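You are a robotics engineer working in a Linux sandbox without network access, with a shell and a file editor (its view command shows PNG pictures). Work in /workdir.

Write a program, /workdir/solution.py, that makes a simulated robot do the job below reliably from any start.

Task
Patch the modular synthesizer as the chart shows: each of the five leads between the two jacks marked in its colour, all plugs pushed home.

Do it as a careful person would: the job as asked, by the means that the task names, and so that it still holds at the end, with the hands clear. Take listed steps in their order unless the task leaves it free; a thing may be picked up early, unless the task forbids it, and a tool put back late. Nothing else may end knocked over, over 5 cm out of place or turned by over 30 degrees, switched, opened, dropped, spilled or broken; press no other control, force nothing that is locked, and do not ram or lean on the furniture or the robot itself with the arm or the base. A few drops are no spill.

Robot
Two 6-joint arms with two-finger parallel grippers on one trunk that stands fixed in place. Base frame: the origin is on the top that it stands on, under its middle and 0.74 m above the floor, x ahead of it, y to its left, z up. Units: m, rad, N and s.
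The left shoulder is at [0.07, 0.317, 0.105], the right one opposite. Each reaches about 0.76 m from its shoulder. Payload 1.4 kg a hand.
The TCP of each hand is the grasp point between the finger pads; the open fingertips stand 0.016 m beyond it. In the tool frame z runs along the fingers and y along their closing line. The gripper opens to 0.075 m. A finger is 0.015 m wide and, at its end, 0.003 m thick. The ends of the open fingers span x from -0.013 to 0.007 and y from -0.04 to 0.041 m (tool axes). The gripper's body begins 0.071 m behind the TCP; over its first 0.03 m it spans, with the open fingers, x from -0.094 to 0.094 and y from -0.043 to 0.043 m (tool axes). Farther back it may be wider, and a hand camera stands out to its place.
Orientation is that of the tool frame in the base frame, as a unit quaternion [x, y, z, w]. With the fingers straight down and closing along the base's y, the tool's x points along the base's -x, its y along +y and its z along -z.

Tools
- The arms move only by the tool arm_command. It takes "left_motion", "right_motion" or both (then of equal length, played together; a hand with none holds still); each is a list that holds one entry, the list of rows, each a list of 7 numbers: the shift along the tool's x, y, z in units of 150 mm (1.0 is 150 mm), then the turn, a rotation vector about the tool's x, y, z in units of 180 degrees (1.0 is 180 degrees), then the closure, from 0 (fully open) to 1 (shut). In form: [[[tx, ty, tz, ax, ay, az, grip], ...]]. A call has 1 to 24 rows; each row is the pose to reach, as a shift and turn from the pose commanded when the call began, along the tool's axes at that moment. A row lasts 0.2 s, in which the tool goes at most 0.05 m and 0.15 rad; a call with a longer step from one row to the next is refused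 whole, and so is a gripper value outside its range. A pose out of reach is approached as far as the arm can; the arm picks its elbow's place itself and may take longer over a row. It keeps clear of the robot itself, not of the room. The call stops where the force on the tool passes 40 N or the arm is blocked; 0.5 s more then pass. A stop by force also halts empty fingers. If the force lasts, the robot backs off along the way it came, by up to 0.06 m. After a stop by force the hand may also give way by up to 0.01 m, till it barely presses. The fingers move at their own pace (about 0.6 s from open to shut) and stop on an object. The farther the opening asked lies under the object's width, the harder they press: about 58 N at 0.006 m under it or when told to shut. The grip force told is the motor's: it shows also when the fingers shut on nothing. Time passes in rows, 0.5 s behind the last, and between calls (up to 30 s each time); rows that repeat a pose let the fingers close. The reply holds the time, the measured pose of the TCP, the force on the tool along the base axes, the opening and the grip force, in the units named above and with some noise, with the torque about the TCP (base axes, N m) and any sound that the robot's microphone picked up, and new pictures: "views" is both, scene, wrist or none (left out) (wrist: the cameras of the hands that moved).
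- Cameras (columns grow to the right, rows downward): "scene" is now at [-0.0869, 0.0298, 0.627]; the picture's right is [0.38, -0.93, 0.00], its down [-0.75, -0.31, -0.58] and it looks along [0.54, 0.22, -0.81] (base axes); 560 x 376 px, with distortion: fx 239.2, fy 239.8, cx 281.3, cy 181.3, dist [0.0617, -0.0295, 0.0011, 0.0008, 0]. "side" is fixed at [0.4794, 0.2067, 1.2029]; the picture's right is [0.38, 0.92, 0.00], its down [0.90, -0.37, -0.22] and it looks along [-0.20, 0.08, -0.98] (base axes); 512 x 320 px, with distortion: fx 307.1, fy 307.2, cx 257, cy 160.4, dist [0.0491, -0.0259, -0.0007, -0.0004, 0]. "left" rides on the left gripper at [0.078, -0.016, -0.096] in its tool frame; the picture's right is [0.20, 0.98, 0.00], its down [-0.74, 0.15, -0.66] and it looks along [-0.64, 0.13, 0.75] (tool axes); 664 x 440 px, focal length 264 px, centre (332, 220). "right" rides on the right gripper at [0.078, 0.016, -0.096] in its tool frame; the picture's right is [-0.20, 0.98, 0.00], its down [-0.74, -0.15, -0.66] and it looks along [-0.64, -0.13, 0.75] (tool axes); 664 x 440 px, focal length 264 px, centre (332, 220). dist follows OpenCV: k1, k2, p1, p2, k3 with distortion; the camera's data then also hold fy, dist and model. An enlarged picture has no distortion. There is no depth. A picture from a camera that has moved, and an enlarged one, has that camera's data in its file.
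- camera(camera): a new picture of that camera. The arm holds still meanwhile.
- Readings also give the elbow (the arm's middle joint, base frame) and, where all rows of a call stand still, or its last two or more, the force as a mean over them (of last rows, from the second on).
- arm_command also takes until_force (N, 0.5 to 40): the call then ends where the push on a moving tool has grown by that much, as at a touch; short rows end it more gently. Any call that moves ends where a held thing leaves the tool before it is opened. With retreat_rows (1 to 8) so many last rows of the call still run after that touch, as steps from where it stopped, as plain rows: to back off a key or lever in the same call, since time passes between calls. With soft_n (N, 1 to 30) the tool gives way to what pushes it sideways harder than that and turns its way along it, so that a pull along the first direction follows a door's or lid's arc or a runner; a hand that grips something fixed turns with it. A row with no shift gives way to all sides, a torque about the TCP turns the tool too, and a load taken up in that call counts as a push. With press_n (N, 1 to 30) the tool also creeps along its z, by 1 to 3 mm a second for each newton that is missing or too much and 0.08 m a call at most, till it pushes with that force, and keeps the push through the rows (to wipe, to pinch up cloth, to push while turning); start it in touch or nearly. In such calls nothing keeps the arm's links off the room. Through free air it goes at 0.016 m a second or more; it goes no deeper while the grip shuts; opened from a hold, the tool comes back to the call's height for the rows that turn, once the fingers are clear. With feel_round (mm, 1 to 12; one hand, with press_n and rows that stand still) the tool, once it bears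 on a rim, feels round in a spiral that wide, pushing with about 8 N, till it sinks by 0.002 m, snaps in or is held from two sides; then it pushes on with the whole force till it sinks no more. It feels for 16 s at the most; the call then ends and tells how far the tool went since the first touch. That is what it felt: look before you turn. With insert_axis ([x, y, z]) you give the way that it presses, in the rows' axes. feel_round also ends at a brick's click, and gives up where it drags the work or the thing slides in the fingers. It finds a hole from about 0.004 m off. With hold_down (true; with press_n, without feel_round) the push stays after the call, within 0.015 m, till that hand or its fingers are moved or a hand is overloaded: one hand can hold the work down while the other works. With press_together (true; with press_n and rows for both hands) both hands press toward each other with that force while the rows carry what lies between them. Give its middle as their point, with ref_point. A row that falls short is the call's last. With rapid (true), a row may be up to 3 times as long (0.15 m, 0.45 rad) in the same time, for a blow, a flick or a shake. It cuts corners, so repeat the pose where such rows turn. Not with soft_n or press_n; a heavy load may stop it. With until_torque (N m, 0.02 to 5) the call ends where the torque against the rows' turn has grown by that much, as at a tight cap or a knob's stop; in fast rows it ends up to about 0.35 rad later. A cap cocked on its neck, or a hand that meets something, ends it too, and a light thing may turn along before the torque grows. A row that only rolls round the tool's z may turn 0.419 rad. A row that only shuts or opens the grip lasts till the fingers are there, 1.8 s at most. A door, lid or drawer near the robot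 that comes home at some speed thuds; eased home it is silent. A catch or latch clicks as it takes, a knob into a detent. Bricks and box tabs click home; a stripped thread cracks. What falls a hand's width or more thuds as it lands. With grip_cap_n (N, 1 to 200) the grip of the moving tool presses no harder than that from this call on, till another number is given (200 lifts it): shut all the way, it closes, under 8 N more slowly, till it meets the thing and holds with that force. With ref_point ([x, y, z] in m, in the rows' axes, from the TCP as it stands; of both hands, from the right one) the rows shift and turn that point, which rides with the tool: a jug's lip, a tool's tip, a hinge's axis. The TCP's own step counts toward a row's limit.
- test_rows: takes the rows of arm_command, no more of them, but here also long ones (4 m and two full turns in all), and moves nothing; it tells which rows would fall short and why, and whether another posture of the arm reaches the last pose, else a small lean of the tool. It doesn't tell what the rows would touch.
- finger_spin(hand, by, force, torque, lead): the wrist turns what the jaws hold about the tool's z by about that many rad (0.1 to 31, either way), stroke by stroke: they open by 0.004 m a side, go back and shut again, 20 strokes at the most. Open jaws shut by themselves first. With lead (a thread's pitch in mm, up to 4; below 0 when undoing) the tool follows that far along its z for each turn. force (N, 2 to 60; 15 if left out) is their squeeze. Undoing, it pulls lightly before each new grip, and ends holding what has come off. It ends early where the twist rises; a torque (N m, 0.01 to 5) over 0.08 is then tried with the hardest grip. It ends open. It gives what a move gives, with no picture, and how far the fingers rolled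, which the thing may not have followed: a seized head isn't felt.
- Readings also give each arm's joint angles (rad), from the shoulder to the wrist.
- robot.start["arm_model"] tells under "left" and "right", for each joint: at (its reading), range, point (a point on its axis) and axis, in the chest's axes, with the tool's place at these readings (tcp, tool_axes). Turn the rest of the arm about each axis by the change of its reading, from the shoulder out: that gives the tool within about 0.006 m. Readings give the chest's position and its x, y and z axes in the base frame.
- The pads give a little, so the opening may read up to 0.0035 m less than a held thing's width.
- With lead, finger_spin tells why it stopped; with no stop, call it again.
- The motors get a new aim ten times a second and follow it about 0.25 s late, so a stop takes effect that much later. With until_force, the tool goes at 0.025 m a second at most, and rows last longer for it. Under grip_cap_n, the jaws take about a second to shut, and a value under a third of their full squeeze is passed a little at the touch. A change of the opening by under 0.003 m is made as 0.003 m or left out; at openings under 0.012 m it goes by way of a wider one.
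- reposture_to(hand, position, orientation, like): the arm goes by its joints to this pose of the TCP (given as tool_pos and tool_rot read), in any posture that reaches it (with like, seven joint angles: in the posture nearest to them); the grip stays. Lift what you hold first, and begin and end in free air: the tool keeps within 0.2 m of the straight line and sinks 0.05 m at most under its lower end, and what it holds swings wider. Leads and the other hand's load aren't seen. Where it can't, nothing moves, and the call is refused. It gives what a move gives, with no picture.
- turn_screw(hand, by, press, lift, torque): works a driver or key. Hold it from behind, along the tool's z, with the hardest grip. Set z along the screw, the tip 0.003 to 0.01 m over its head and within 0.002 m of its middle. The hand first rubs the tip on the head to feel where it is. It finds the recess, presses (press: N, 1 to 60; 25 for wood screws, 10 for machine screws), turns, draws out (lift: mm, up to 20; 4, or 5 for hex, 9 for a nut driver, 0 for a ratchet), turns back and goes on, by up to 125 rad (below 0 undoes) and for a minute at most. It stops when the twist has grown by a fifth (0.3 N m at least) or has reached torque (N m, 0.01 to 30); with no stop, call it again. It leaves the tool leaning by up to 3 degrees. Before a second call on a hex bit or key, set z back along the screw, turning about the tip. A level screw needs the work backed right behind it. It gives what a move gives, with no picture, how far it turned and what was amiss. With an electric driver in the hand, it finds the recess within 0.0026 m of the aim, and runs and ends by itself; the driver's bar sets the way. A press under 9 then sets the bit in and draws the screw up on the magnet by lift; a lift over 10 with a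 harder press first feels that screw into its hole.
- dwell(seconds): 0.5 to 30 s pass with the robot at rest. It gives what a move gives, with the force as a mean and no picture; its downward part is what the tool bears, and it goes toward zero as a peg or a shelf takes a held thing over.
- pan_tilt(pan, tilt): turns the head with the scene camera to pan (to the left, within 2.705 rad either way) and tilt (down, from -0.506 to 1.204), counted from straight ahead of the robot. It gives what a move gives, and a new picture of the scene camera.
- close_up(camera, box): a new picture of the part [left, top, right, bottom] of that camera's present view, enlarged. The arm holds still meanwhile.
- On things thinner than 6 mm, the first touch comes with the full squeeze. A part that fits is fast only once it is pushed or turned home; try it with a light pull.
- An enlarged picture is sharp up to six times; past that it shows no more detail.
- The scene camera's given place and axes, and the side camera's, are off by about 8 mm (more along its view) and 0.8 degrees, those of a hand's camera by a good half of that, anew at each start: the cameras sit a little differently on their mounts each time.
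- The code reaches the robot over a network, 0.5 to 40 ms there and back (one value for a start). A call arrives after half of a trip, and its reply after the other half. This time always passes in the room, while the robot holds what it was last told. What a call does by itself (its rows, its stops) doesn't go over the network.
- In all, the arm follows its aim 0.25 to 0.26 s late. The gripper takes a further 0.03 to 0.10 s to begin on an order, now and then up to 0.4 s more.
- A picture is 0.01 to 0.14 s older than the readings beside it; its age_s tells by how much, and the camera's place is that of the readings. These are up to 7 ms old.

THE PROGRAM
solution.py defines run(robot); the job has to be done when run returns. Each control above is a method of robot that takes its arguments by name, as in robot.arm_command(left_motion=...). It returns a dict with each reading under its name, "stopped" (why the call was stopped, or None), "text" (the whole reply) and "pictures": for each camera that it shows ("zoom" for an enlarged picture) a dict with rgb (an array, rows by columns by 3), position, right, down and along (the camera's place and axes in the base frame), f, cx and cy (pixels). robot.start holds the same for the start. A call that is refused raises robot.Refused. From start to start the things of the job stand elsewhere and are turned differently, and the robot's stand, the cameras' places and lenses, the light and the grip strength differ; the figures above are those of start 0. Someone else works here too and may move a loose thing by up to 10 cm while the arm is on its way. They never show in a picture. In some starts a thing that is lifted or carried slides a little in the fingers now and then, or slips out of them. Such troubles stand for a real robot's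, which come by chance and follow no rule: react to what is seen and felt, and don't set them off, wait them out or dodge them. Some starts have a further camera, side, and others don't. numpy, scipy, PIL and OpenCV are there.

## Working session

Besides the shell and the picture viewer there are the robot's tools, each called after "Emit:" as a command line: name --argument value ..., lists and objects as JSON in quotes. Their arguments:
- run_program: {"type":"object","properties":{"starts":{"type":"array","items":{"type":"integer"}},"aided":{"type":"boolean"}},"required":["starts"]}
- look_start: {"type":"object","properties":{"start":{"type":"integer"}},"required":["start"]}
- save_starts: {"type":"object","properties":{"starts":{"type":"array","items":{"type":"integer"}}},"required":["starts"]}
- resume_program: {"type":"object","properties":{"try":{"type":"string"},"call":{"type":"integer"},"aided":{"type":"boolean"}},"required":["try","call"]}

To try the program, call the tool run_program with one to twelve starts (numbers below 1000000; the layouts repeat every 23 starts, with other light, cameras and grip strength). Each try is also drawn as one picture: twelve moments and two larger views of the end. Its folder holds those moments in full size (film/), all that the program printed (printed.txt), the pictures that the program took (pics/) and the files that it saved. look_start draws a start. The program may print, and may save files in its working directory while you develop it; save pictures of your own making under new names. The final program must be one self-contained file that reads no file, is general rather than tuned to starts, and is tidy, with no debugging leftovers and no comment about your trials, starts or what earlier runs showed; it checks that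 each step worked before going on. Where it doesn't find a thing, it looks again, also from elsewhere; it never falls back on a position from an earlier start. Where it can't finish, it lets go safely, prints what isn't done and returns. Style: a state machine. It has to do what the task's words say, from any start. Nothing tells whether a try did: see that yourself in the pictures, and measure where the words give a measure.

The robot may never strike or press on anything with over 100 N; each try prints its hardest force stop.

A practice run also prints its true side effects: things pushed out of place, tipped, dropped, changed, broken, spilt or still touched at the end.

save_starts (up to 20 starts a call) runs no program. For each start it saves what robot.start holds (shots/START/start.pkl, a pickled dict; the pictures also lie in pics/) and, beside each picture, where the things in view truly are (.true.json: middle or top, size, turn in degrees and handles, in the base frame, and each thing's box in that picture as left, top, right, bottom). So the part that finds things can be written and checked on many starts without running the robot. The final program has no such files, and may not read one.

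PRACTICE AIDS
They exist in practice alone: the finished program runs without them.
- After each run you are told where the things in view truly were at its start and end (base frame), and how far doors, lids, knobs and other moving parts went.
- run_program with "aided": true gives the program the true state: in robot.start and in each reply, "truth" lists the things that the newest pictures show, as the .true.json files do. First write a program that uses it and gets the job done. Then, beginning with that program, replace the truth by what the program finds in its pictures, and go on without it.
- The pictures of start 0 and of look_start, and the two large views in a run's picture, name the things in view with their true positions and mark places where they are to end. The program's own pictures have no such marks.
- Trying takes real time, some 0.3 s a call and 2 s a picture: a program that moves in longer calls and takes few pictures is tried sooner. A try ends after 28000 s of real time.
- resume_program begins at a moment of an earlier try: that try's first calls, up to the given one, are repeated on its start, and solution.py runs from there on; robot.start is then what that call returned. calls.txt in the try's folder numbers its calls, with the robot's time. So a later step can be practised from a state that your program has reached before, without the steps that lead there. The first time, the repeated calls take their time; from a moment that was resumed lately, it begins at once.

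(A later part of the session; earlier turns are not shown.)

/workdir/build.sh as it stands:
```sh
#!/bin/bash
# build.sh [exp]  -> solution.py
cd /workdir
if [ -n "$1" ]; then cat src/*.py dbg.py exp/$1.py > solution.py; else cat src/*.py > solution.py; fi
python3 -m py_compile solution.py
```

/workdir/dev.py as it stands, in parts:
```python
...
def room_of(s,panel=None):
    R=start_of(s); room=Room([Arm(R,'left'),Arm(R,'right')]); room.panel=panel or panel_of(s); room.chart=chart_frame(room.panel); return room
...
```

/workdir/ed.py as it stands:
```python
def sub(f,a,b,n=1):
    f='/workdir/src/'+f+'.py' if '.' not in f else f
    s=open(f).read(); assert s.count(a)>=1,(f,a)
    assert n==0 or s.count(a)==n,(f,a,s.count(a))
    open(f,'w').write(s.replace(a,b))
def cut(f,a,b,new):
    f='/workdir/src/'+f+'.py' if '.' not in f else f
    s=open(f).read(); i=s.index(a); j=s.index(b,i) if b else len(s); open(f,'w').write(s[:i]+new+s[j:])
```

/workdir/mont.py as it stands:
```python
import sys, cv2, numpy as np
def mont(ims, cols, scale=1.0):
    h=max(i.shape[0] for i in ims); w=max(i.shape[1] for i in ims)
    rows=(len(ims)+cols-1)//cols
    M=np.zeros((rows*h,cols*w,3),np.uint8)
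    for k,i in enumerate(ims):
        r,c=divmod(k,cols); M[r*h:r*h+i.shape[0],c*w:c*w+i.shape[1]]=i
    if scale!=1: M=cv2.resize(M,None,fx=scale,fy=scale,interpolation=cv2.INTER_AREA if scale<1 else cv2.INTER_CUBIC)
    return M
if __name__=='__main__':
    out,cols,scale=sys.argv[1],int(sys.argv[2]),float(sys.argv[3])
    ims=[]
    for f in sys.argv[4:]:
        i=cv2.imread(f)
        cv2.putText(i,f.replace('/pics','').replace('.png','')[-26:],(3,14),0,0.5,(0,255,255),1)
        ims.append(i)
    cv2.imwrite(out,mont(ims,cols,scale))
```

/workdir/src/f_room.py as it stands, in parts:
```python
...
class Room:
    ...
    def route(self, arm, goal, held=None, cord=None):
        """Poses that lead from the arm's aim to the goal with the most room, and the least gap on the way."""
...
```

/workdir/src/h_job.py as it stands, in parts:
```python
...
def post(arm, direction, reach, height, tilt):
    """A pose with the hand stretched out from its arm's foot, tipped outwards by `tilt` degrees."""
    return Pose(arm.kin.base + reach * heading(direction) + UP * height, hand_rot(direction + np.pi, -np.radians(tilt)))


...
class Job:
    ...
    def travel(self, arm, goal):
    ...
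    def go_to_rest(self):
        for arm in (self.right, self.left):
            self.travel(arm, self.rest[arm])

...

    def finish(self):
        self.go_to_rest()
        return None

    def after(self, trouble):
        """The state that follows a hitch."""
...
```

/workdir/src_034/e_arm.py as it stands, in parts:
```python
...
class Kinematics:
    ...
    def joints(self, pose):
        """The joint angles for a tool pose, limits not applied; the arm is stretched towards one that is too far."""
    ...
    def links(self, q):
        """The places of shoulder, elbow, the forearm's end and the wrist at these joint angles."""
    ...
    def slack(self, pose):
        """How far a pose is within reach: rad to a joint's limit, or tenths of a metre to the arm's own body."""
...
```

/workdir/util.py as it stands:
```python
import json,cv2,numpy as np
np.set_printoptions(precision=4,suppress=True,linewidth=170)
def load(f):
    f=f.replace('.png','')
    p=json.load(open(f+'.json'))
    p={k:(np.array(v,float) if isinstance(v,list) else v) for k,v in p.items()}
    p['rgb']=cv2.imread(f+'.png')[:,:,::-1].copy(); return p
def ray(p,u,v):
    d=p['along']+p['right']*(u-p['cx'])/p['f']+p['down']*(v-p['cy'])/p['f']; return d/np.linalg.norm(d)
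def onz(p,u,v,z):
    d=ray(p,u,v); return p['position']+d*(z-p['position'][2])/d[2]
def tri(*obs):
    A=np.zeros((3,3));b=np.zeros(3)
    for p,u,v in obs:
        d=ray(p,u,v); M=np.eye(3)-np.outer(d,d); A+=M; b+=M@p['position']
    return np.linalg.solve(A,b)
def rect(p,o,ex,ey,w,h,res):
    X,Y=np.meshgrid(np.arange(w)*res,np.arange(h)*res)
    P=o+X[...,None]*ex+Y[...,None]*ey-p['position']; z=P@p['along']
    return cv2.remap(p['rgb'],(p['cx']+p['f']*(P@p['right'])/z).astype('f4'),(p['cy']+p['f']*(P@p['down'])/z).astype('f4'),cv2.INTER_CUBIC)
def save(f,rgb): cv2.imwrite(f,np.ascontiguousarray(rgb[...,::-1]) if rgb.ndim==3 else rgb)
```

View /workdir/v/a.png

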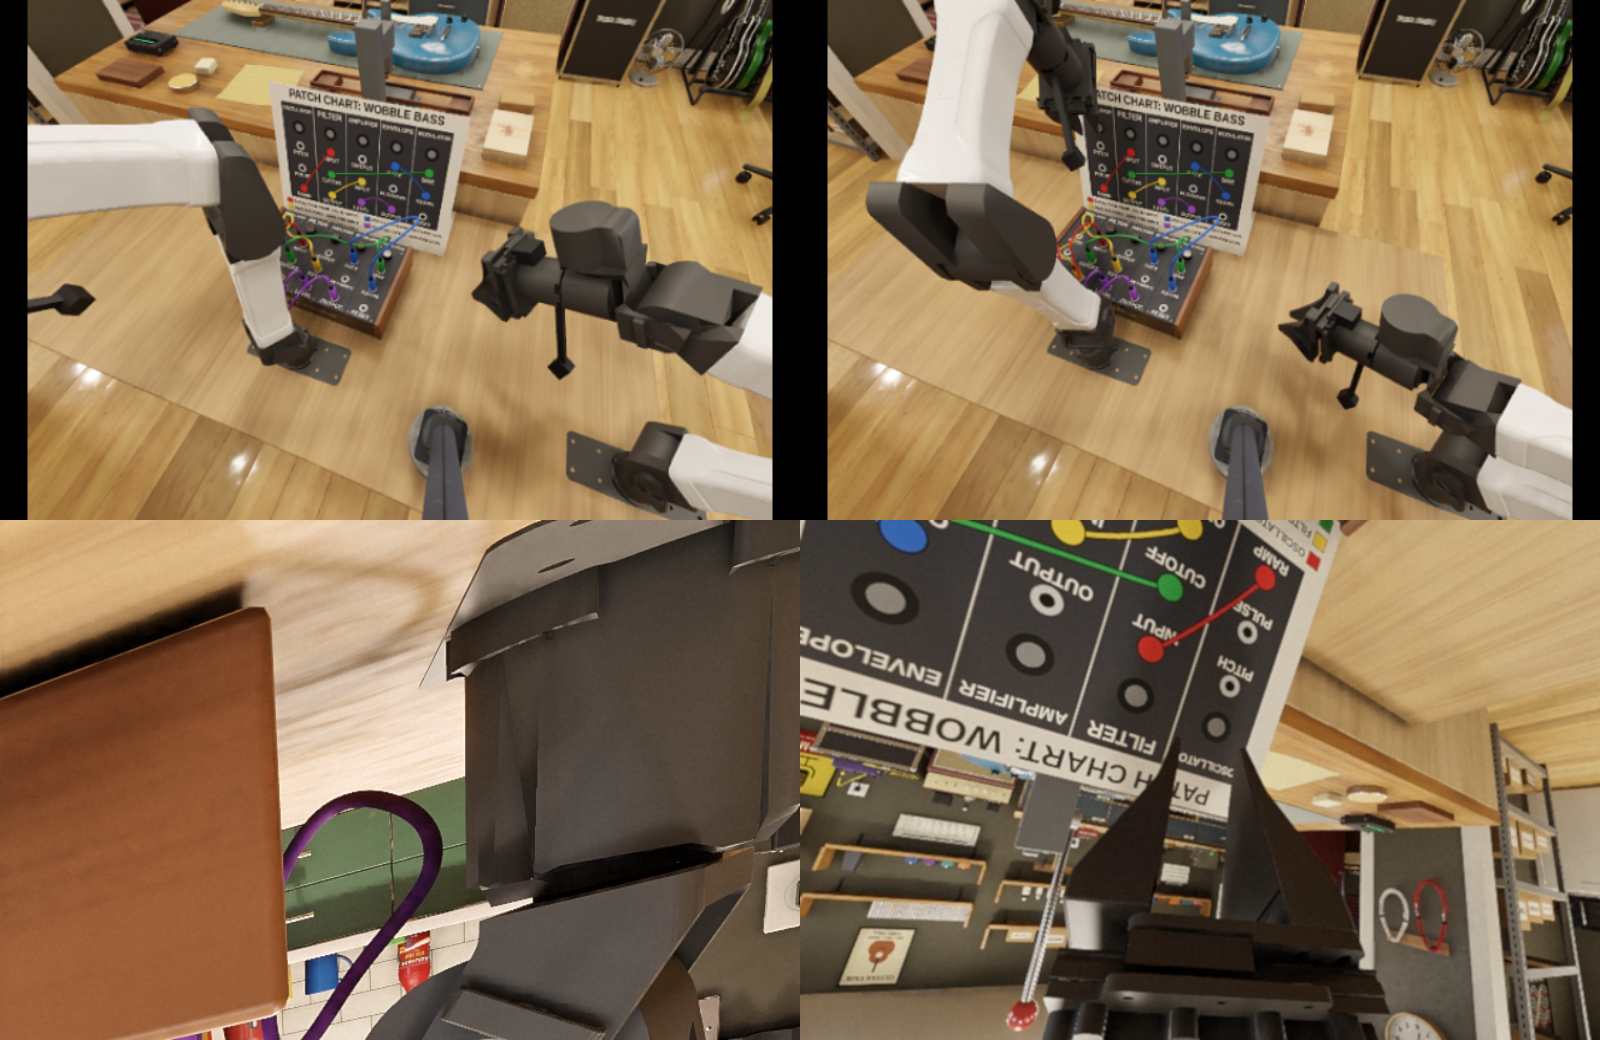

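```bash
cd /workdir && python3 - <<'EOF'
exec(open('ed.py').read())
sub('h_job','''    def finish(self):
        self.go_to_rest()
''','''    def finish(self):
        """Park the arms; the left one turned back, which takes its shoulder farthest from the cords."""
        self.go_to_rest()
        self.travel(self.left, post(self.left, 2.4, 0.29, 0.24, 25))
''')
EOF
python3 - <<'EOF'
exec(open('/workdir/dev.py').read())
room=room_of(0); L=room.arms[0]; L.aim=L.pose=post(L,1.52,0.36,0.18,17); g=post(L,2.4,0.29,0.24,25)
print(L.kin.slack(g),L.kin.joints(g),L.kin.links(L.kin.joints(g)),room.route(L,g)[1],len(room.route(L,g)[0]))
EOF
./build.sh full; rm -rf src_038; cp -r src src_038
```

```text
0.1833102695357942 [-2.3998 -0.0744  1.4421  1.3375  1.5708  0.0002] [[ 0.0451  0.3136  0.1049]
 [ 0.0596  0.3004  0.3682]
 [-0.1084  0.4543  0.4764]
 [-0.1315  0.4755  0.4093]] 0.16858176836159722 14
```

Emit:
run_program --starts '[34,35,38,39,40,41,43,44,45,46,47,55]' --aided true

```text
start 34: the program ran to its end; ended at 1037 s after 1078 calls; force stops 1, the hardest at 40 N; side effects: none; picture: runs/038_start34/film.png
truly, at the start (base frame, m): red patch lead middle [0.306, 0.738, 0.003]; red patch plug middle [0.274, 0.617, 0.007], turned 158.0 degrees; red patch plug middle [0.237, 0.633, 0.007], turned 158.0 degrees; yellow patch lead middle [0.201, -0.226, 0.003]; yellow patch plug middle [0.249, -0.111, 0.007], turned -30.0 degrees; yellow patch plug middle [0.283, -0.132, 0.007], turned -30.0 degrees; green patch lead middle [0.381, 0.671, 0.003]; green patch plug middle [0.458, 0.573, 0.007], turned -149.0 degrees; green patch plug middle [0.423, 0.554, 0.007], turned -149.0 degrees; blue patch lead middle [0.365, -0.149, 0.003];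 blue patch plug middle [0.397, -0.028, 0.007], turned -22.0 degrees; blue patch plug middle [0.434, -0.044, 0.007], turned -22.0 degrees; purple patch lead middle [0.412, -0.298, 0.003]; purple patch plug middle [0.419, -0.174, 0.007], turned -11.0 degrees; purple patch plug middle [0.458, -0.182, 0.007], turned -11.0 degrees; modular synthesizer middle [0.237, 0.276, 0.04], turned -84.0 degrees
truly, at the end (base frame, m): red patch lead middle [0.19, 0.382, 0.103]; red patch plug middle [0.249, 0.34, 0.074], turned 93.0 degrees; red patch plug middle [0.155, 0.393, 0.074], turned -151.0 degrees; yellow patch lead middle [0.144, 0.274, 0.102]; yellow patch plug middle [0.211, 0.274, 0.074], turned -83.0 degrees; yellow patch plug middle [0.161, 0.331, 0.074], turned -137.0 degrees; green patch lead middle [0.221, 0.235, 0.108]; green patch plug middle [0.205, 0.335, 0.074], turned 49.0 degrees; green patch plug middle [0.268, 0.155, 0.074], turned 85.0 degrees; blue patch lead middle [0.278, 0.137, 0.154]; blue patch plug middle [0.224, 0.151, 0.074], turned -162.0 degrees; blue patch plug middle [0.262, 0.216, 0.074], turned -86.0 degrees; purple patch lead middle [0.176, 0.288, 0.124]; purple patch plug middle [0.168, 0.269, 0.074], turned -52.0 degrees; purple patch plug middle [0.174, 0.208, 0.074], turned -84.0 degrees
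seated 10 home 10 hitches 0

start 35: the program ran to its end; ended at 1108 s after 1122 calls; force stops 0; side effects: none; picture: runs/038_start35/film.png
truly, at the start (base frame, m): red patch lead middle [0.291, 0.698, 0.003]; red patch plug middle [0.293, 0.572, 0.007], turned 173.0 degrees; red patch plug middle [0.253, 0.578, 0.007], turned 174.0 degrees; yellow patch lead middle [0.228, -0.306, 0.003]; yellow patch plug middle [0.211, -0.183, 0.007], turned 1.0 degrees; yellow patch plug middle [0.251, -0.184, 0.007], turned 0.0 degrees; green patch lead middle [0.473, 0.749, 0.003]; green patch plug middle [0.437, 0.628, 0.007], turned 151.0 degrees; green patch plug middle [0.403, 0.649, 0.007], turned 150.0 degrees; blue patch lead middle [0.34, -0.226, 0.003]; blue patch plug middle [0.322, -0.103, 0.007], turned 1.0 degrees; blue patch plug middle [0.362, -0.103, 0.007], turned 1.0 degrees; purple patch lead middle [0.482, -0.226, 0.003]; purple patch plug middle [0.437, -0.109, 0.007], turned 13.0 degrees; purple patch plug middle [0.477, -0.101, 0.007], turned 13.0 degrees; modular synthesizer middle [0.243, 0.219, 0.04], turned -92.0 degrees
truly, at the end (base frame, m): red patch lead middle [0.215, 0.309, 0.191]; red patch plug middle [0.177, 0.337, 0.074], turned -97.0 degrees; red patch plug middle [0.263, 0.272, 0.074], turned 87.0 degrees; yellow patch lead middle [0.216, 0.285, 0.107]; yellow patch plug middle [0.175, 0.275, 0.074], turned 164.0 degrees; yellow patch plug middle [0.217, 0.212, 0.074], turned -49.0 degrees; green patch lead middle [0.239, 0.148, 0.115]; green patch plug middle [0.219, 0.274, 0.074], turned 61.0 degrees; green patch plug middle [0.257, 0.086, 0.074], turned -34.0 degrees; blue patch lead middle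 [0.249, 0.073, 0.169]; blue patch plug middle [0.213, 0.088, 0.074], turned -133.0 degrees; blue patch plug middle [0.259, 0.148, 0.074], turned -155.0 degrees; purple patch lead middle [0.225, 0.191, 0.114]; purple patch plug middle [0.173, 0.213, 0.074], turned -166.0 degrees; purple patch plug middle [0.171, 0.151, 0.074], turned -78.0 degrees
seated 10 home 10 hitches 2

start 38: the program ran to its end; ended at 1178 s after 1220 calls; force stops 0; side effects: ms purple lead is still touched; picture: runs/038_start38/film.png
truly, at the start (base frame, m): red patch lead middle [0.327, 0.78, 0.003]; red patch plug middle [0.263, 0.672, 0.007], turned 142.0 degrees; red patch plug middle [0.232, 0.697, 0.007], turned 143.0 degrees; yellow patch lead middle [0.363, -0.154, 0.003]; yellow patch plug middle [0.356, -0.043, 0.007], turned 14.0 degrees; yellow patch plug middle [0.395, -0.033, 0.007], turned 16.0 degrees; green patch lead middle [0.377, 0.638, 0.003]; green patch plug middle [0.46, 0.544, 0.007], turned -146.0 degrees; green patch plug middle [0.426, 0.523, 0.007], turned -146.0 degrees; blue patch lead middle [0.227, -0.183, 0.003]; blue patch plug middle [0.255, -0.062, 0.007], turned -20.0 degrees; blue patch plug middle [0.292, -0.077, 0.007], turned -20.0 degrees; purple patch lead middle [0.37, -0.249, 0.003]; purple patch plug middle [0.417, -0.133, 0.007], turned -29.0 degrees; purple patch plug middle [0.451, -0.153, 0.007], turned -29.0 degrees; modular synthesizer middle [0.251, 0.273, 0.04], turned -89.0 degrees
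truly, at the end (base frame, m): red patch lead middle [0.251, 0.407, 0.114]; red patch plug middle [0.179, 0.396, 0.074], turned 52.0 degrees; red patch plug middle [0.268, 0.336, 0.074], turned 85.0 degrees; yellow patch lead middle [0.158, 0.323, 0.135]; yellow patch plug middle [0.18, 0.334, 0.074], turned 58.0 degrees; yellow patch plug middle [0.225, 0.273, 0.074], turned -39.0 degrees; green patch lead middle [0.253, 0.21, 0.112]; green patch plug middle [0.224, 0.335, 0.074], turned 50.0 degrees; green patch plug middle [0.271, 0.15, 0.074], turned 95.0 degrees; blue patch lead middle [0.261, 0.199, 0.174]; blue patch plug middle [0.27, 0.211, 0.074], turned -98.0 degrees; blue patch plug middle [0.227, 0.149, 0.074], turned 23.0 degrees; purple patch lead middle [0.144, 0.26, 0.098]; purple patch plug middle [0.181, 0.272, 0.074], turned -119.0 degrees; purple patch plug middle [0.182, 0.21, 0.074], turned 85.0 degrees
seated 10 home 10 hitches 1

start 39: the program ran to its end; ended at 1310 s after 1274 calls; force stops 0; side effects: none; picture: runs/038_start39/film.png
truly, at the start (base frame, m): red patch lead middle [0.3, 0.744, 0.003]; red patch plug middle [0.281, 0.62, 0.007], turned 164.0 degrees; red patch plug middle [0.242, 0.633, 0.007], turned 164.0 degrees; yellow patch lead middle [0.268, -0.294, 0.005]; yellow patch plug middle [0.205, -0.187, 0.007], turned -18.0 degrees; yellow patch plug middle [0.241, -0.171, 0.007], turned -61.0 degrees; green patch lead middle [0.415, 0.652, 0.003]; green patch plug middle [0.44, 0.53, 0.007], turned -176.0 degrees; green patch plug middle [0.4, 0.528, 0.007], turned -175.0 degrees; blue patch lead middle [0.267, -0.241, 0.004]; blue patch plug middle [0.314, -0.126, 0.007], turned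 -31.0 degrees; blue patch plug middle [0.349, -0.147, 0.007], turned -30.0 degrees; purple patch lead middle [0.432, -0.196, 0.003]; purple patch plug middle [0.402, -0.074, 0.007], turned 6.0 degrees; purple patch plug middle [0.442, -0.071, 0.007], turned 6.0 degrees; modular synthesizer middle [0.242, 0.269, 0.04], turned -90.0 degrees
truly, at the end (base frame, m): red patch lead middle [0.21, 0.366, 0.192]; red patch plug middle [0.172, 0.394, 0.074], turned -51.0 degrees; red patch plug middle [0.26, 0.331, 0.074], turned 124.0 degrees; yellow patch lead middle [0.225, 0.34, 0.099]; yellow patch plug middle [0.172, 0.332, 0.074], turned 106.0 degrees; yellow patch plug middle [0.216, 0.27, 0.074], turned -41.0 degrees; green patch lead middle [0.202, 0.227, 0.138]; green patch plug middle [0.216, 0.331, 0.074], turned 59.0 degrees; green patch plug middle [0.26, 0.145, 0.074], turned -71.0 degrees; blue patch lead middle [0.239, 0.188, 0.189]; blue patch plug middle [0.215, 0.146, 0.074], turned -150.0 degrees; blue patch plug middle [0.26, 0.207, 0.074], turned 84.0 degrees; purple patch lead middle [0.214, 0.276, 0.111]; purple patch plug middle [0.172, 0.27, 0.074], turned 19.0 degrees; purple patch plug middle [0.172, 0.208, 0.074], turned -54.0 degrees
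truly, parts that move: middle fret slides from 0 (shut) to 2 (open) mm: 0 at the start, 0 to 0 on the way, 0 at the end
seated 10 home 10 hitches 4

start 40: the program ran to its end; ended at 1898 s after 1856 calls; force stops 1, the hardest at 40 N; side effects: ms red lead a is still touched; ms yellow lead is still touched; picture: runs/038_start40/film.png
truly, at the start (base frame, m): red patch lead middle [0.308, 0.838, 0.004]; red patch plug middle [0.286, 0.714, 0.007], turned -13.0 degrees; red patch plug middle [0.248, 0.729, 0.007], turned -19.0 degrees; yellow patch lead middle [0.283, -0.188, 0.003]; yellow patch plug middle [0.238, -0.071, 0.007], turned 14.0 degrees; yellow patch plug middle [0.277, -0.063, 0.007], turned 13.0 degrees; green patch lead middle [0.375, 0.83, 0.01]; green patch plug middle [0.428, 0.722, 0.007], turned -150.0 degrees; green patch plug middle [0.386, 0.706, 0.007], turned -178.0 degrees; blue patch lead middle [0.413, -0.103, 0.003]; blue patch plug middle [0.377, 0.005, 0.007], turned 27.0 degrees; blue patch plug middle [0.413, 0.023, 0.007], turned 27.0 degrees; purple patch lead middle [0.486, -0.211, 0.003]; purple patch plug middle [0.429, -0.1, 0.007], turned 107.0 degrees; purple patch plug middle [0.467, -0.087, 0.007], turned 20.0 degrees; modular synthesizer middle [0.233, 0.325, 0.04], turned -95.0 degrees
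truly, at the end (base frame, m): red patch lead middle [0.217, 0.361, 0.085]; red patch plug middle [0.074, 0.39, 0.062], turned 110.0 degrees; red patch plug middle [0.257, 0.385, 0.074], turned 165.0 degrees; yellow patch lead middle [0.132, 0.36, 0.111]; yellow patch plug middle [0.207, 0.327, 0.074], turned -80.0 degrees; yellow patch plug middle [0.169, 0.393, 0.074], turned -158.0 degrees; green patch lead middle [0.22, 0.286, 0.117]; green patch plug middle [0.213, 0.389, 0.074], turned -105.0 degrees; green patch plug middle [0.24, 0.2, 0.074], turned 59.0 degrees; blue patch lead middle [0.247, 0.181, 0.1]; blue patch plug middle [0.196, 0.204, 0.074], turned 88.0 degrees; blue patch plug middle [0.246, 0.261, 0.074], turned -56.0 degrees; purple patch lead middle [0.167, 0.34, 0.101]; purple patch plug middle [0.164, 0.331, 0.074], turned -128.0 degrees; purple patch plug middle [0.158, 0.27, 0.074], turned 24.0 degrees; modular synthesizer middle [0.233, 0.325, 0.04], turned -95.0 degrees
seated 9 home 9 hitches 14

start 41: the program ran to its end; ended at 1347 s after 1319 calls; force stops 0; side effects: ms yellow lead is still touched; picture: runs/038_start41/film.png
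truly, at the start (base frame, m): red patch lead middle [0.323, 0.813, 0.003]; red patch plug middle [0.295, 0.691, 0.007], turned 160.0 degrees; red patch plug middle [0.258, 0.706, 0.007], turned 160.0 degrees; yellow patch lead middle [0.28, -0.253, 0.003]; yellow patch plug middle [0.265, -0.129, 0.007], turned -1.0 degrees; yellow patch plug middle [0.305, -0.131, 0.007], turned 74.0 degrees; green patch lead middle [0.417, 0.816, 0.003]; green patch plug middle [0.395, 0.693, 0.007], turned 163.0 degrees; green patch plug middle [0.358, 0.706, 0.007], turned 163.0 degrees; blue patch lead middle [0.324, -0.151, 0.003]; blue patch plug middle [0.332, -0.027, 0.007], turned -23.0 degrees; blue patch plug middle [0.365, -0.049, 0.007], turned -34.0 degrees; purple patch lead middle [0.444, -0.219, 0.003]; purple patch plug middle [0.417, -0.097, 0.007], turned 5.0 degrees; purple patch plug middle [0.457, -0.095, 0.007], turned 5.0 degrees; maple block middle [0.66, 0.01, 0.135], turned 90.0 degrees
truly, at the end (base frame, m): red patch lead middle [0.203, 0.381, 0.09]; red patch plug middle [0.259, 0.335, 0.074], turned 90.0 degrees; red patch plug middle [0.173, 0.401, 0.074], turned -117.0 degrees; yellow patch lead middle [0.152, 0.327, 0.091]; yellow patch plug middle [0.212, 0.275, 0.074], turned -81.0 degrees; yellow patch plug middle [0.171, 0.339, 0.074], turned 119.0 degrees; green patch lead middle [0.238, 0.265, 0.108]; green patch plug middle [0.215, 0.337, 0.074], turned 64.0 degrees; green patch plug middle [0.251, 0.149, 0.074], turned 21.0 degrees; blue patch lead middle [0.256, 0.131, 0.158]; blue patch plug middle [0.253, 0.211, 0.074], turned -92.0 degrees; blue patch plug middle [0.207, 0.151, 0.074], turned 114.0 degrees; purple patch lead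 middle [0.207, 0.277, 0.112]; purple patch plug middle [0.168, 0.277, 0.074], turned -129.0 degrees; purple patch plug middle [0.165, 0.215, 0.074], turned -83.0 degrees
seated 10 home 10 hitches 5

start 43: the program crashed; ended at 2378 s after 2401 calls; force stops 0; side effects: ms green lead is still touched; picture: runs/038_start43/film.png
truly, at the start (base frame, m): red patch lead middle [0.27, 0.766, 0.003]; red patch plug middle [0.282, 0.641, 0.007], turned 178.0 degrees; red patch plug middle [0.242, 0.643, 0.007], turned 179.0 degrees; yellow patch lead middle [0.309, -0.251, 0.004]; yellow patch plug middle [0.25, -0.14, 0.007], turned 22.0 degrees; yellow patch plug middle [0.279, -0.131, 0.007], turned 15.0 degrees; green patch lead middle [0.457, 0.687, 0.003]; green patch plug middle [0.453, 0.562, 0.007], turned 171.0 degrees; green patch plug middle [0.414, 0.569, 0.007], turned 171.0 degrees; blue patch lead middle [0.35, -0.258, 0.004]; blue patch plug middle [0.347, -0.137, 0.007], turned 1.0 degrees; blue patch plug middle [0.386, -0.136, 0.007], turned 162.0 degrees; purple patch lead middle [0.486, -0.146, 0.003]; purple patch plug middle [0.432, -0.033, 0.007], turned 18.0 degrees; purple patch plug middle [0.471, -0.022, 0.007], turned 18.0 degrees; modular synthesizer middle [0.229, 0.221, 0.04], turned -86.0 degrees
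truly, at the end (base frame, m): red patch lead middle [0.166, 0.326, 0.11]; red patch plug middle [0.152, 0.339, 0.074], turned -96.0 degrees; red patch plug middle [0.243, 0.283, 0.074], turned 94.0 degrees; yellow patch lead middle [0.197, 0.289, 0.1]; yellow patch plug middle [0.155, 0.277, 0.074], turned -176.0 degrees; yellow patch plug middle [0.203, 0.218, 0.074], turned -43.0 degrees; green patch lead middle [0.172, 0.355, 0.06]; green patch plug middle [0.199, 0.28, 0.074], turned -89.0 degrees; green patch plug middle [0.304, 0.4, 0.009], turned 105.0 degrees; blue patch lead middle [0.252, 0.077, 0.158]; blue patch plug middle [0.211, 0.095, 0.074], turned -135.0 degrees; blue patch plug middle [0.251, 0.159, 0.074], turned -91.0 degrees; purple patch lead middle [0.217, 0.209, 0.106]; purple patch plug middle [0.159, 0.215, 0.074], turned -15.0 degrees; purple patch plug middle [0.163, 0.154, 0.074], turned -60.0 degrees; modular synthesizer middle [0.229, 0.22, 0.04], turned -86.0 degrees
Traceback (most recent call last):
  File "solution.py", line 2350, in run
    job=Job(Spy(robot)); drive(job,job.survey,hook=peek,until=lambda j,n: sum(j.hitches.values())>=14 or j.setbacks>12,calls=2400)
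                         ~~~~~^^^^^^^^^^^^^^^^^^^^^^^^^^^^^^^^^^^^^^^^^^^^^^^^^^^^^^^^^^^^^^^^^^^^^^^^^^^^^^^^^^^^^^^^^^^^^^^^^^^^
  File "solution.py", line 2324, in drive
    try: state=state()
               ~~~~~^^
  File "solution.py", line 1889, in take
    self.pinch(grip, min(2 * self.tries[arm.side, grip.at], 4) if grip.afloat(self.room) else 5)
    ~~~~~~~~~~^^^^^^^^^^^^^^^^^^^^^^^^^^^^^^^^^^^^^^^^^^^^^^^^^^^^^^^^^^^^^^^^^^^^^^^^^^^^^^^^^^
  File "solution.py", line 1648, in pinch
    arm.set_jaws(0.0, hold=2, grip_cap_n=200)
    ~~~~~~~~~~~~^^^^^^^^^^^^^^^^^^^^^^^^^^^^^
  File "solution.py", line 976, in set_jaws
    self.go(self.aim, **options)
    ~~~~~~~^^^^^^^^^^^^^^^^^^^^^
  File "solution.py", line 955, in go
    self.follow([pose], **options)
    ~~~~~~~~~~~^^^^^^^^^^^^^^^^^^^
  File "solution.py", line 2283, in g
    r=f(*a,**k); show(r,*a,**k); return r
  File "solution.py", line 936, in follow
    self.absorb(self.robot.arm_command(**self.motion(rows[k:k + 24]), **options))
                ~~~~~~~~~~~~~~~~~~~~~~^^^^^^^^^^^^^^^^^^^^^^^^^^^^^^^^^^^^^^^^^^
  File "solution.py", line 2273, in f
    if _N[0]>_LIMIT[0]: raise SystemError('call budget')
                        ^^^^^^^^^^^^^^^^^^^^^^^^^^^^^^^^
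SystemError: call budget

start 44: the program ran to its end; ended at 1110 s after 1126 calls; force stops 0; side effects: none; picture: runs/038_start44/film.png
truly, at the start (base frame, m): red patch lead middle [0.222, 0.755, 0.003]; red patch plug middle [0.281, 0.645, 0.007], turned -159.0 degrees; red patch plug middle [0.244, 0.632, 0.007], turned -158.0 degrees; yellow patch lead middle [0.239, -0.307, 0.004]; yellow patch plug middle [0.215, -0.183, 0.007], turned 5.0 degrees; yellow patch plug middle [0.255, -0.183, 0.007], turned -87.0 degrees; green patch lead middle [0.394, 0.766, 0.003]; green patch plug middle [0.412, 0.642, 0.007], turned -179.0 degrees; green patch plug middle [0.372, 0.643, 0.007], turned -179.0 degrees; blue patch lead middle [0.261, -0.188, 0.003]; blue patch plug middle [0.258, -0.064, 0.007], turned -6.0 degrees; blue patch plug middle [0.297, -0.069, 0.007], turned -2.0 degrees; purple patch lead middle [0.397, -0.197, 0.003]; purple patch plug middle [0.377, -0.074, 0.007], turned 2.0 degrees; purple patch plug middle [0.417, -0.074, 0.007], turned 2.0 degrees; maple block middle [0.66, -0.04, 0.135], turned 90.0 degrees
truly, at the end (base frame, m): red patch lead middle [0.196, 0.373, 0.19]; red patch plug middle [0.16, 0.402, 0.074], turned -51.0 degrees; red patch plug middle [0.249, 0.341, 0.074], turned 99.0 degrees; yellow patch lead middle [0.202, 0.352, 0.102]; yellow patch plug middle [0.161, 0.34, 0.074], turned -160.0 degrees; yellow patch plug middle [0.205, 0.279, 0.074], turned -64.0 degrees; green patch lead middle [0.191, 0.234, 0.111]; green patch plug middle [0.205, 0.341, 0.074], turned 63.0 degrees; green patch plug middle [0.251, 0.155, 0.074], turned -62.0 degrees; blue patch lead middle [0.239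, 0.17, 0.189]; blue patch plug middle [0.25, 0.217, 0.074], turned -87.0 degrees; blue patch plug middle [0.206, 0.155, 0.074], turned 28.0 degrees; purple patch lead middle [0.183, 0.292, 0.105]; purple patch plug middle [0.161, 0.278, 0.074], turned 154.0 degrees; purple patch plug middle [0.162, 0.216, 0.074], turned -46.0 degrees
seated 10 home 10 hitches 1

start 45: the program ran to its end; ended at 1146 s after 1151 calls; force stops 0; side effects: none; picture: runs/038_start45/film.png
truly, at the start (base frame, m): red patch lead middle [0.234, 0.796, 0.003]; red patch plug middle [0.294, 0.685, 0.007], turned -159.0 degrees; red patch plug middle [0.256, 0.672, 0.007], turned -159.0 degrees; yellow patch lead middle [0.301, -0.231, 0.003]; yellow patch plug middle [0.248, -0.117, 0.007], turned 17.0 degrees; yellow patch plug middle [0.287, -0.107, 0.007], turned 17.0 degrees; green patch lead middle [0.372, 0.692, 0.003]; green patch plug middle [0.36, 0.568, 0.007], turned 167.0 degrees; green patch plug middle [0.321, 0.578, 0.007], turned 167.0 degrees; blue patch lead middle [0.374, -0.292, 0.003]; blue patch plug middle [0.333, -0.174, 0.007], turned 12.0 degrees; blue patch plug middle [0.373, -0.168, 0.007], turned 12.0 degrees; purple patch lead middle [0.412, -0.148, 0.003]; purple patch plug middle [0.38, -0.028, 0.007], turned 8.0 degrees; purple patch plug middle [0.419, -0.024, 0.007], turned 7.0 degrees; modular synthesizer middle [0.247, 0.206, 0.04], turned -91.0 degrees
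truly, at the end (base frame, m): red patch lead middle [0.211, 0.317, 0.106]; red patch plug middle [0.266, 0.268, 0.074], turned 88.0 degrees; red patch plug middle [0.18, 0.332, 0.074], turned 178.0 degrees; yellow patch lead middle [0.159, 0.264, 0.101]; yellow patch plug middle [0.221, 0.207, 0.074], turned -78.0 degrees; yellow patch plug middle [0.178, 0.27, 0.074], turned 146.0 degrees; green patch lead middle [0.285, 0.198, 0.103]; green patch plug middle [0.262, 0.082, 0.074], turned 142.0 degrees; green patch plug middle [0.222, 0.269, 0.074], turned 65.0 degrees; blue patch lead middle [0.278, 0.07, 0.159]; blue patch plug middle [0.218, 0.083, 0.074], turned -162.0 degrees; blue patch plug middle [0.263, 0.144, 0.074], turned -89.0 degrees; purple patch lead middle [0.229, 0.204, 0.113]; purple patch plug middle [0.177, 0.208, 0.074], turned -137.0 degrees; purple patch plug middle [0.175, 0.146, 0.074], turned -65.0 degrees
seated 10 home 10 hitches 0

start 46: the program ran to its end; ended at 1211 s after 1231 calls; force stops 0; side effects: none; picture: runs/038_start46/film.png
truly, at the start (base frame, m): red patch lead middle [0.25, 0.752, 0.003]; red patch plug middle [0.289, 0.633, 0.007], turned -169.0 degrees; red patch plug middle [0.249, 0.627, 0.007], turned -169.0 degrees; yellow patch lead middle [0.272, -0.258, 0.003]; yellow patch plug middle [0.257, -0.134, 0.007], turned 0.0 degrees; yellow patch plug middle [0.297, -0.136, 0.007], turned -1.0 degrees; green patch lead middle [0.371, 0.716, 0.003]; green patch plug middle [0.412, 0.597, 0.007], turned -168.0 degrees; green patch plug middle [0.373, 0.591, 0.007], turned -168.0 degrees; blue patch lead middle [0.383, -0.141, 0.003]; blue patch plug middle [0.339, -0.024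, 0.007], turned 14.0 degrees; blue patch plug middle [0.378, -0.016, 0.007], turned 15.0 degrees; purple patch lead middle [0.5, -0.245, 0.003]; purple patch plug middle [0.421, -0.148, 0.007], turned -152.0 degrees; purple patch plug middle [0.455, -0.129, 0.007], turned 29.0 degrees; modular synthesizer middle [0.23, 0.317, 0.04], turned -92.0 degrees
truly, at the end (base frame, m): red patch lead middle [0.173, 0.41, 0.108]; red patch plug middle [0.164, 0.444, 0.074], turned -2.0 degrees; red patch plug middle [0.25, 0.378, 0.074], turned 98.0 degrees; yellow patch lead middle [0.212, 0.387, 0.101]; yellow patch plug middle [0.162, 0.381, 0.074], turned 157.0 degrees; yellow patch plug middle [0.204, 0.318, 0.074], turned -14.0 degrees; green patch lead middle [0.229, 0.256, 0.113]; green patch plug middle [0.206, 0.38, 0.074], turned 62.0 degrees; green patch plug middle [0.243, 0.192, 0.074], turned 104.0 degrees; blue patch lead middle [0.233, 0.179, 0.169]; blue patch plug middle [0.199, 0.194, 0.074], turned -152.0 degrees; blue patch plug middle [0.245, 0.254, 0.074], turned -87.0 degrees; purple patch lead middle [0.192, 0.324, 0.109]; purple patch plug middle [0.16, 0.319, 0.074], turned -115.0 degrees; purple patch plug middle [0.157, 0.258, 0.074], turned 10.0 degrees
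seated 10 home 10 hitches 1

start 47: the program ran to its end; ended at 1165 s after 1201 calls; force stops 0; side effects: none; picture: runs/038_start47/film.png
truly, at the start (base frame, m): red patch lead middle [0.346, 0.647, 0.003]; red patch plug middle [0.417, 0.544, 0.007], turned -153.0 degrees; red patch plug middle [0.381, 0.527, 0.007], turned -153.0 degrees; yellow patch lead middle [0.288, -0.19, 0.003]; yellow patch plug middle [0.27, -0.066, 0.007], turned 1.0 degrees; yellow patch plug middle [0.31, -0.067, 0.007], turned 1.0 degrees; green patch lead middle [0.438, 0.762, 0.003]; green patch plug middle [0.441, 0.637, 0.007], turned 174.0 degrees; green patch plug middle [0.401, 0.643, 0.007], turned 174.0 degrees; blue patch lead middle [0.391, -0.151, 0.003]; blue patch plug middle [0.419, -0.029, 0.007], turned -20.0 degrees; blue patch plug middle [0.456, -0.044, 0.007], turned -20.0 degrees; purple patch lead middle [0.504, -0.278, 0.002]; purple patch plug middle [0.425, -0.182, 0.007], turned -170.0 degrees; purple patch plug middle [0.459, -0.162, 0.007], turned 29.0 degrees; modular synthesizer middle [0.24, 0.276, 0.04], turned -95.0 degrees
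truly, at the end (base frame, m): red patch lead middle [0.241, 0.421, 0.16]; red patch plug middle [0.264, 0.337, 0.074], turned 87.0 degrees; red patch plug middle [0.182, 0.406, 0.074], turned 178.0 degrees; yellow patch lead middle [0.207, 0.364, 0.106]; yellow patch plug middle [0.176, 0.344, 0.074], turned -36.0 degrees; yellow patch plug middle [0.215, 0.278, 0.074], turned -78.0 degrees; green patch lead middle [0.229, 0.219, 0.106]; green patch plug middle [0.22, 0.34, 0.074], turned 61.0 degrees; green patch plug middle [0.247, 0.151, 0.074], turned 124.0 degrees; blue patch lead middle [0.248, 0.133, 0.159]; blue patch plug middle [0.203, 0.155, 0.074], turned -136.0 degrees; blue patch plug middle [0.253, 0.213, 0.074], turned -94.0 degrees; purple patch lead middle [0.123, 0.233, 0.12]; purple patch plug middle [0.171, 0.282, 0.074], turned -126.0 degrees; purple patch plug middle [0.165, 0.221, 0.074], turned -105.0 degrees
truly, parts that move: middle fret slides from 0 (shut) to 2 (open) mm: 0 at the start, 0 to 0 on the way, 0 at the end
seated 10 home 10 hitches 0

start 55: the program ran to its end; ended at 1207 s after 1237 calls; force stops 0; side effects: none; picture: runs/038_start55/film.png
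truly, at the start (base frame, m): red patch lead middle [0.242, 0.728, 0.003]; red patch plug middle [0.285, 0.611, 0.007], turned -167.0 degrees; red patch plug middle [0.246, 0.603, 0.007], turned -167.0 degrees; yellow patch lead middle [0.3, -0.201, 0.003]; yellow patch plug middle [0.267, -0.08, 0.007], turned 8.0 degrees; yellow patch plug middle [0.307, -0.076, 0.007], turned 8.0 degrees; green patch lead middle [0.416, 0.731, 0.003]; green patch plug middle [0.379, 0.611, 0.007], turned 155.0 degrees; green patch plug middle [0.343, 0.629, 0.007], turned 156.0 degrees; blue patch lead middle [0.364, -0.245, 0.003]; blue patch plug middle [0.346, -0.122, 0.007], turned 1.0 degrees; blue patch plug middle [0.386, -0.122, 0.007], turned 1.0 degrees; purple patch lead middle [0.425, -0.289, 0.003]; purple patch plug middle [0.432, -0.164, 0.007], turned -10.0 degrees; purple patch plug middle [0.471, -0.173, 0.007], turned -11.0 degrees; modular synthesizer middle [0.236, 0.28, 0.04], turned -86.0 degrees
truly, at the end (base frame, m): red patch lead middle [0.201, 0.381, 0.19]; red patch plug middle [0.158, 0.4, 0.074], turned -76.0 degrees; red patch plug middle [0.25, 0.343, 0.074], turned 98.0 degrees; yellow patch lead middle [0.204, 0.351, 0.106]; yellow patch plug middle [0.162, 0.338, 0.074], turned -161.0 degrees; yellow patch plug middle [0.21, 0.279, 0.074], turned -69.0 degrees; green patch lead middle [0.195, 0.232, 0.122]; green patch plug middle [0.206, 0.34, 0.074], turned 54.0 degrees; green patch plug middle [0.262, 0.158, 0.074], turned -57.0 degrees; blue patch lead middle [0.28, 0.152, 0.109]; blue patch plug middle [0.218, 0.155, 0.074], turned 122.0 degrees; blue patch plug middle [0.258, 0.22, 0.074], turned -82.0 degrees; purple patch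 lead middle [0.176, 0.294, 0.113]; purple patch plug middle [0.166, 0.276, 0.074], turned -60.0 degrees; purple patch plug middle [0.17, 0.214, 0.074], turned -88.0 degrees
seated 10 home 10 hitches 1
```

```bash
cd /workdir; ls; wc -l src/*.py; ls runs | tail -15
```

```text
__pycache__
build.sh
dbg.py
dev.py
ed.py
exp
kin.py
lg.sh
lib0.py
mont.py
pic.py
pics
piv.py
prs.py
res.sh
runs
s2.sh
seg.sh
shots
solution.py
src
src_021
src_027
src_030
src_032
src_033
src_034
src_038
src_old
st.sh
start0
t1.py
t10.py
t11.py
t12.py
t13.py
t14.py
t15.py
t16.py
t17.py
t18.py
t19.py
t2.py
t20.py
t21.py
t22.py
t23.py
t24.py
t25.py
t26.py
t27.py
t28.py
t29.py
t3.py
t30.py
t31.py
t32.py
t33.py
t34.py
t35.py
t36.py
t37.py
t38.py
t39.py
t4.py
t40.py
t41.py
t42.py
t43.py
t44.py
t45.py
t5.py
t6.py
t7.py
t8.py
t9.py
tl.sh
util.py
v
   130 src/a_geom.py
    63 src/b_panel.py
   411 src/c_plug.py
   113 src/cc_find.py
    41 src/d_chart.py
   252 src/e_arm.py
   220 src/f_room.py
   301 src/g_plan.py
   723 src/h_job.py
  2254 total
037_start24
037_start28
037_start32
038_start34
038_start35
038_start38
038_start39
038_start40
038_start41
038_start43
038_start44
038_start45
038_start46
038_start47
038_start55
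```

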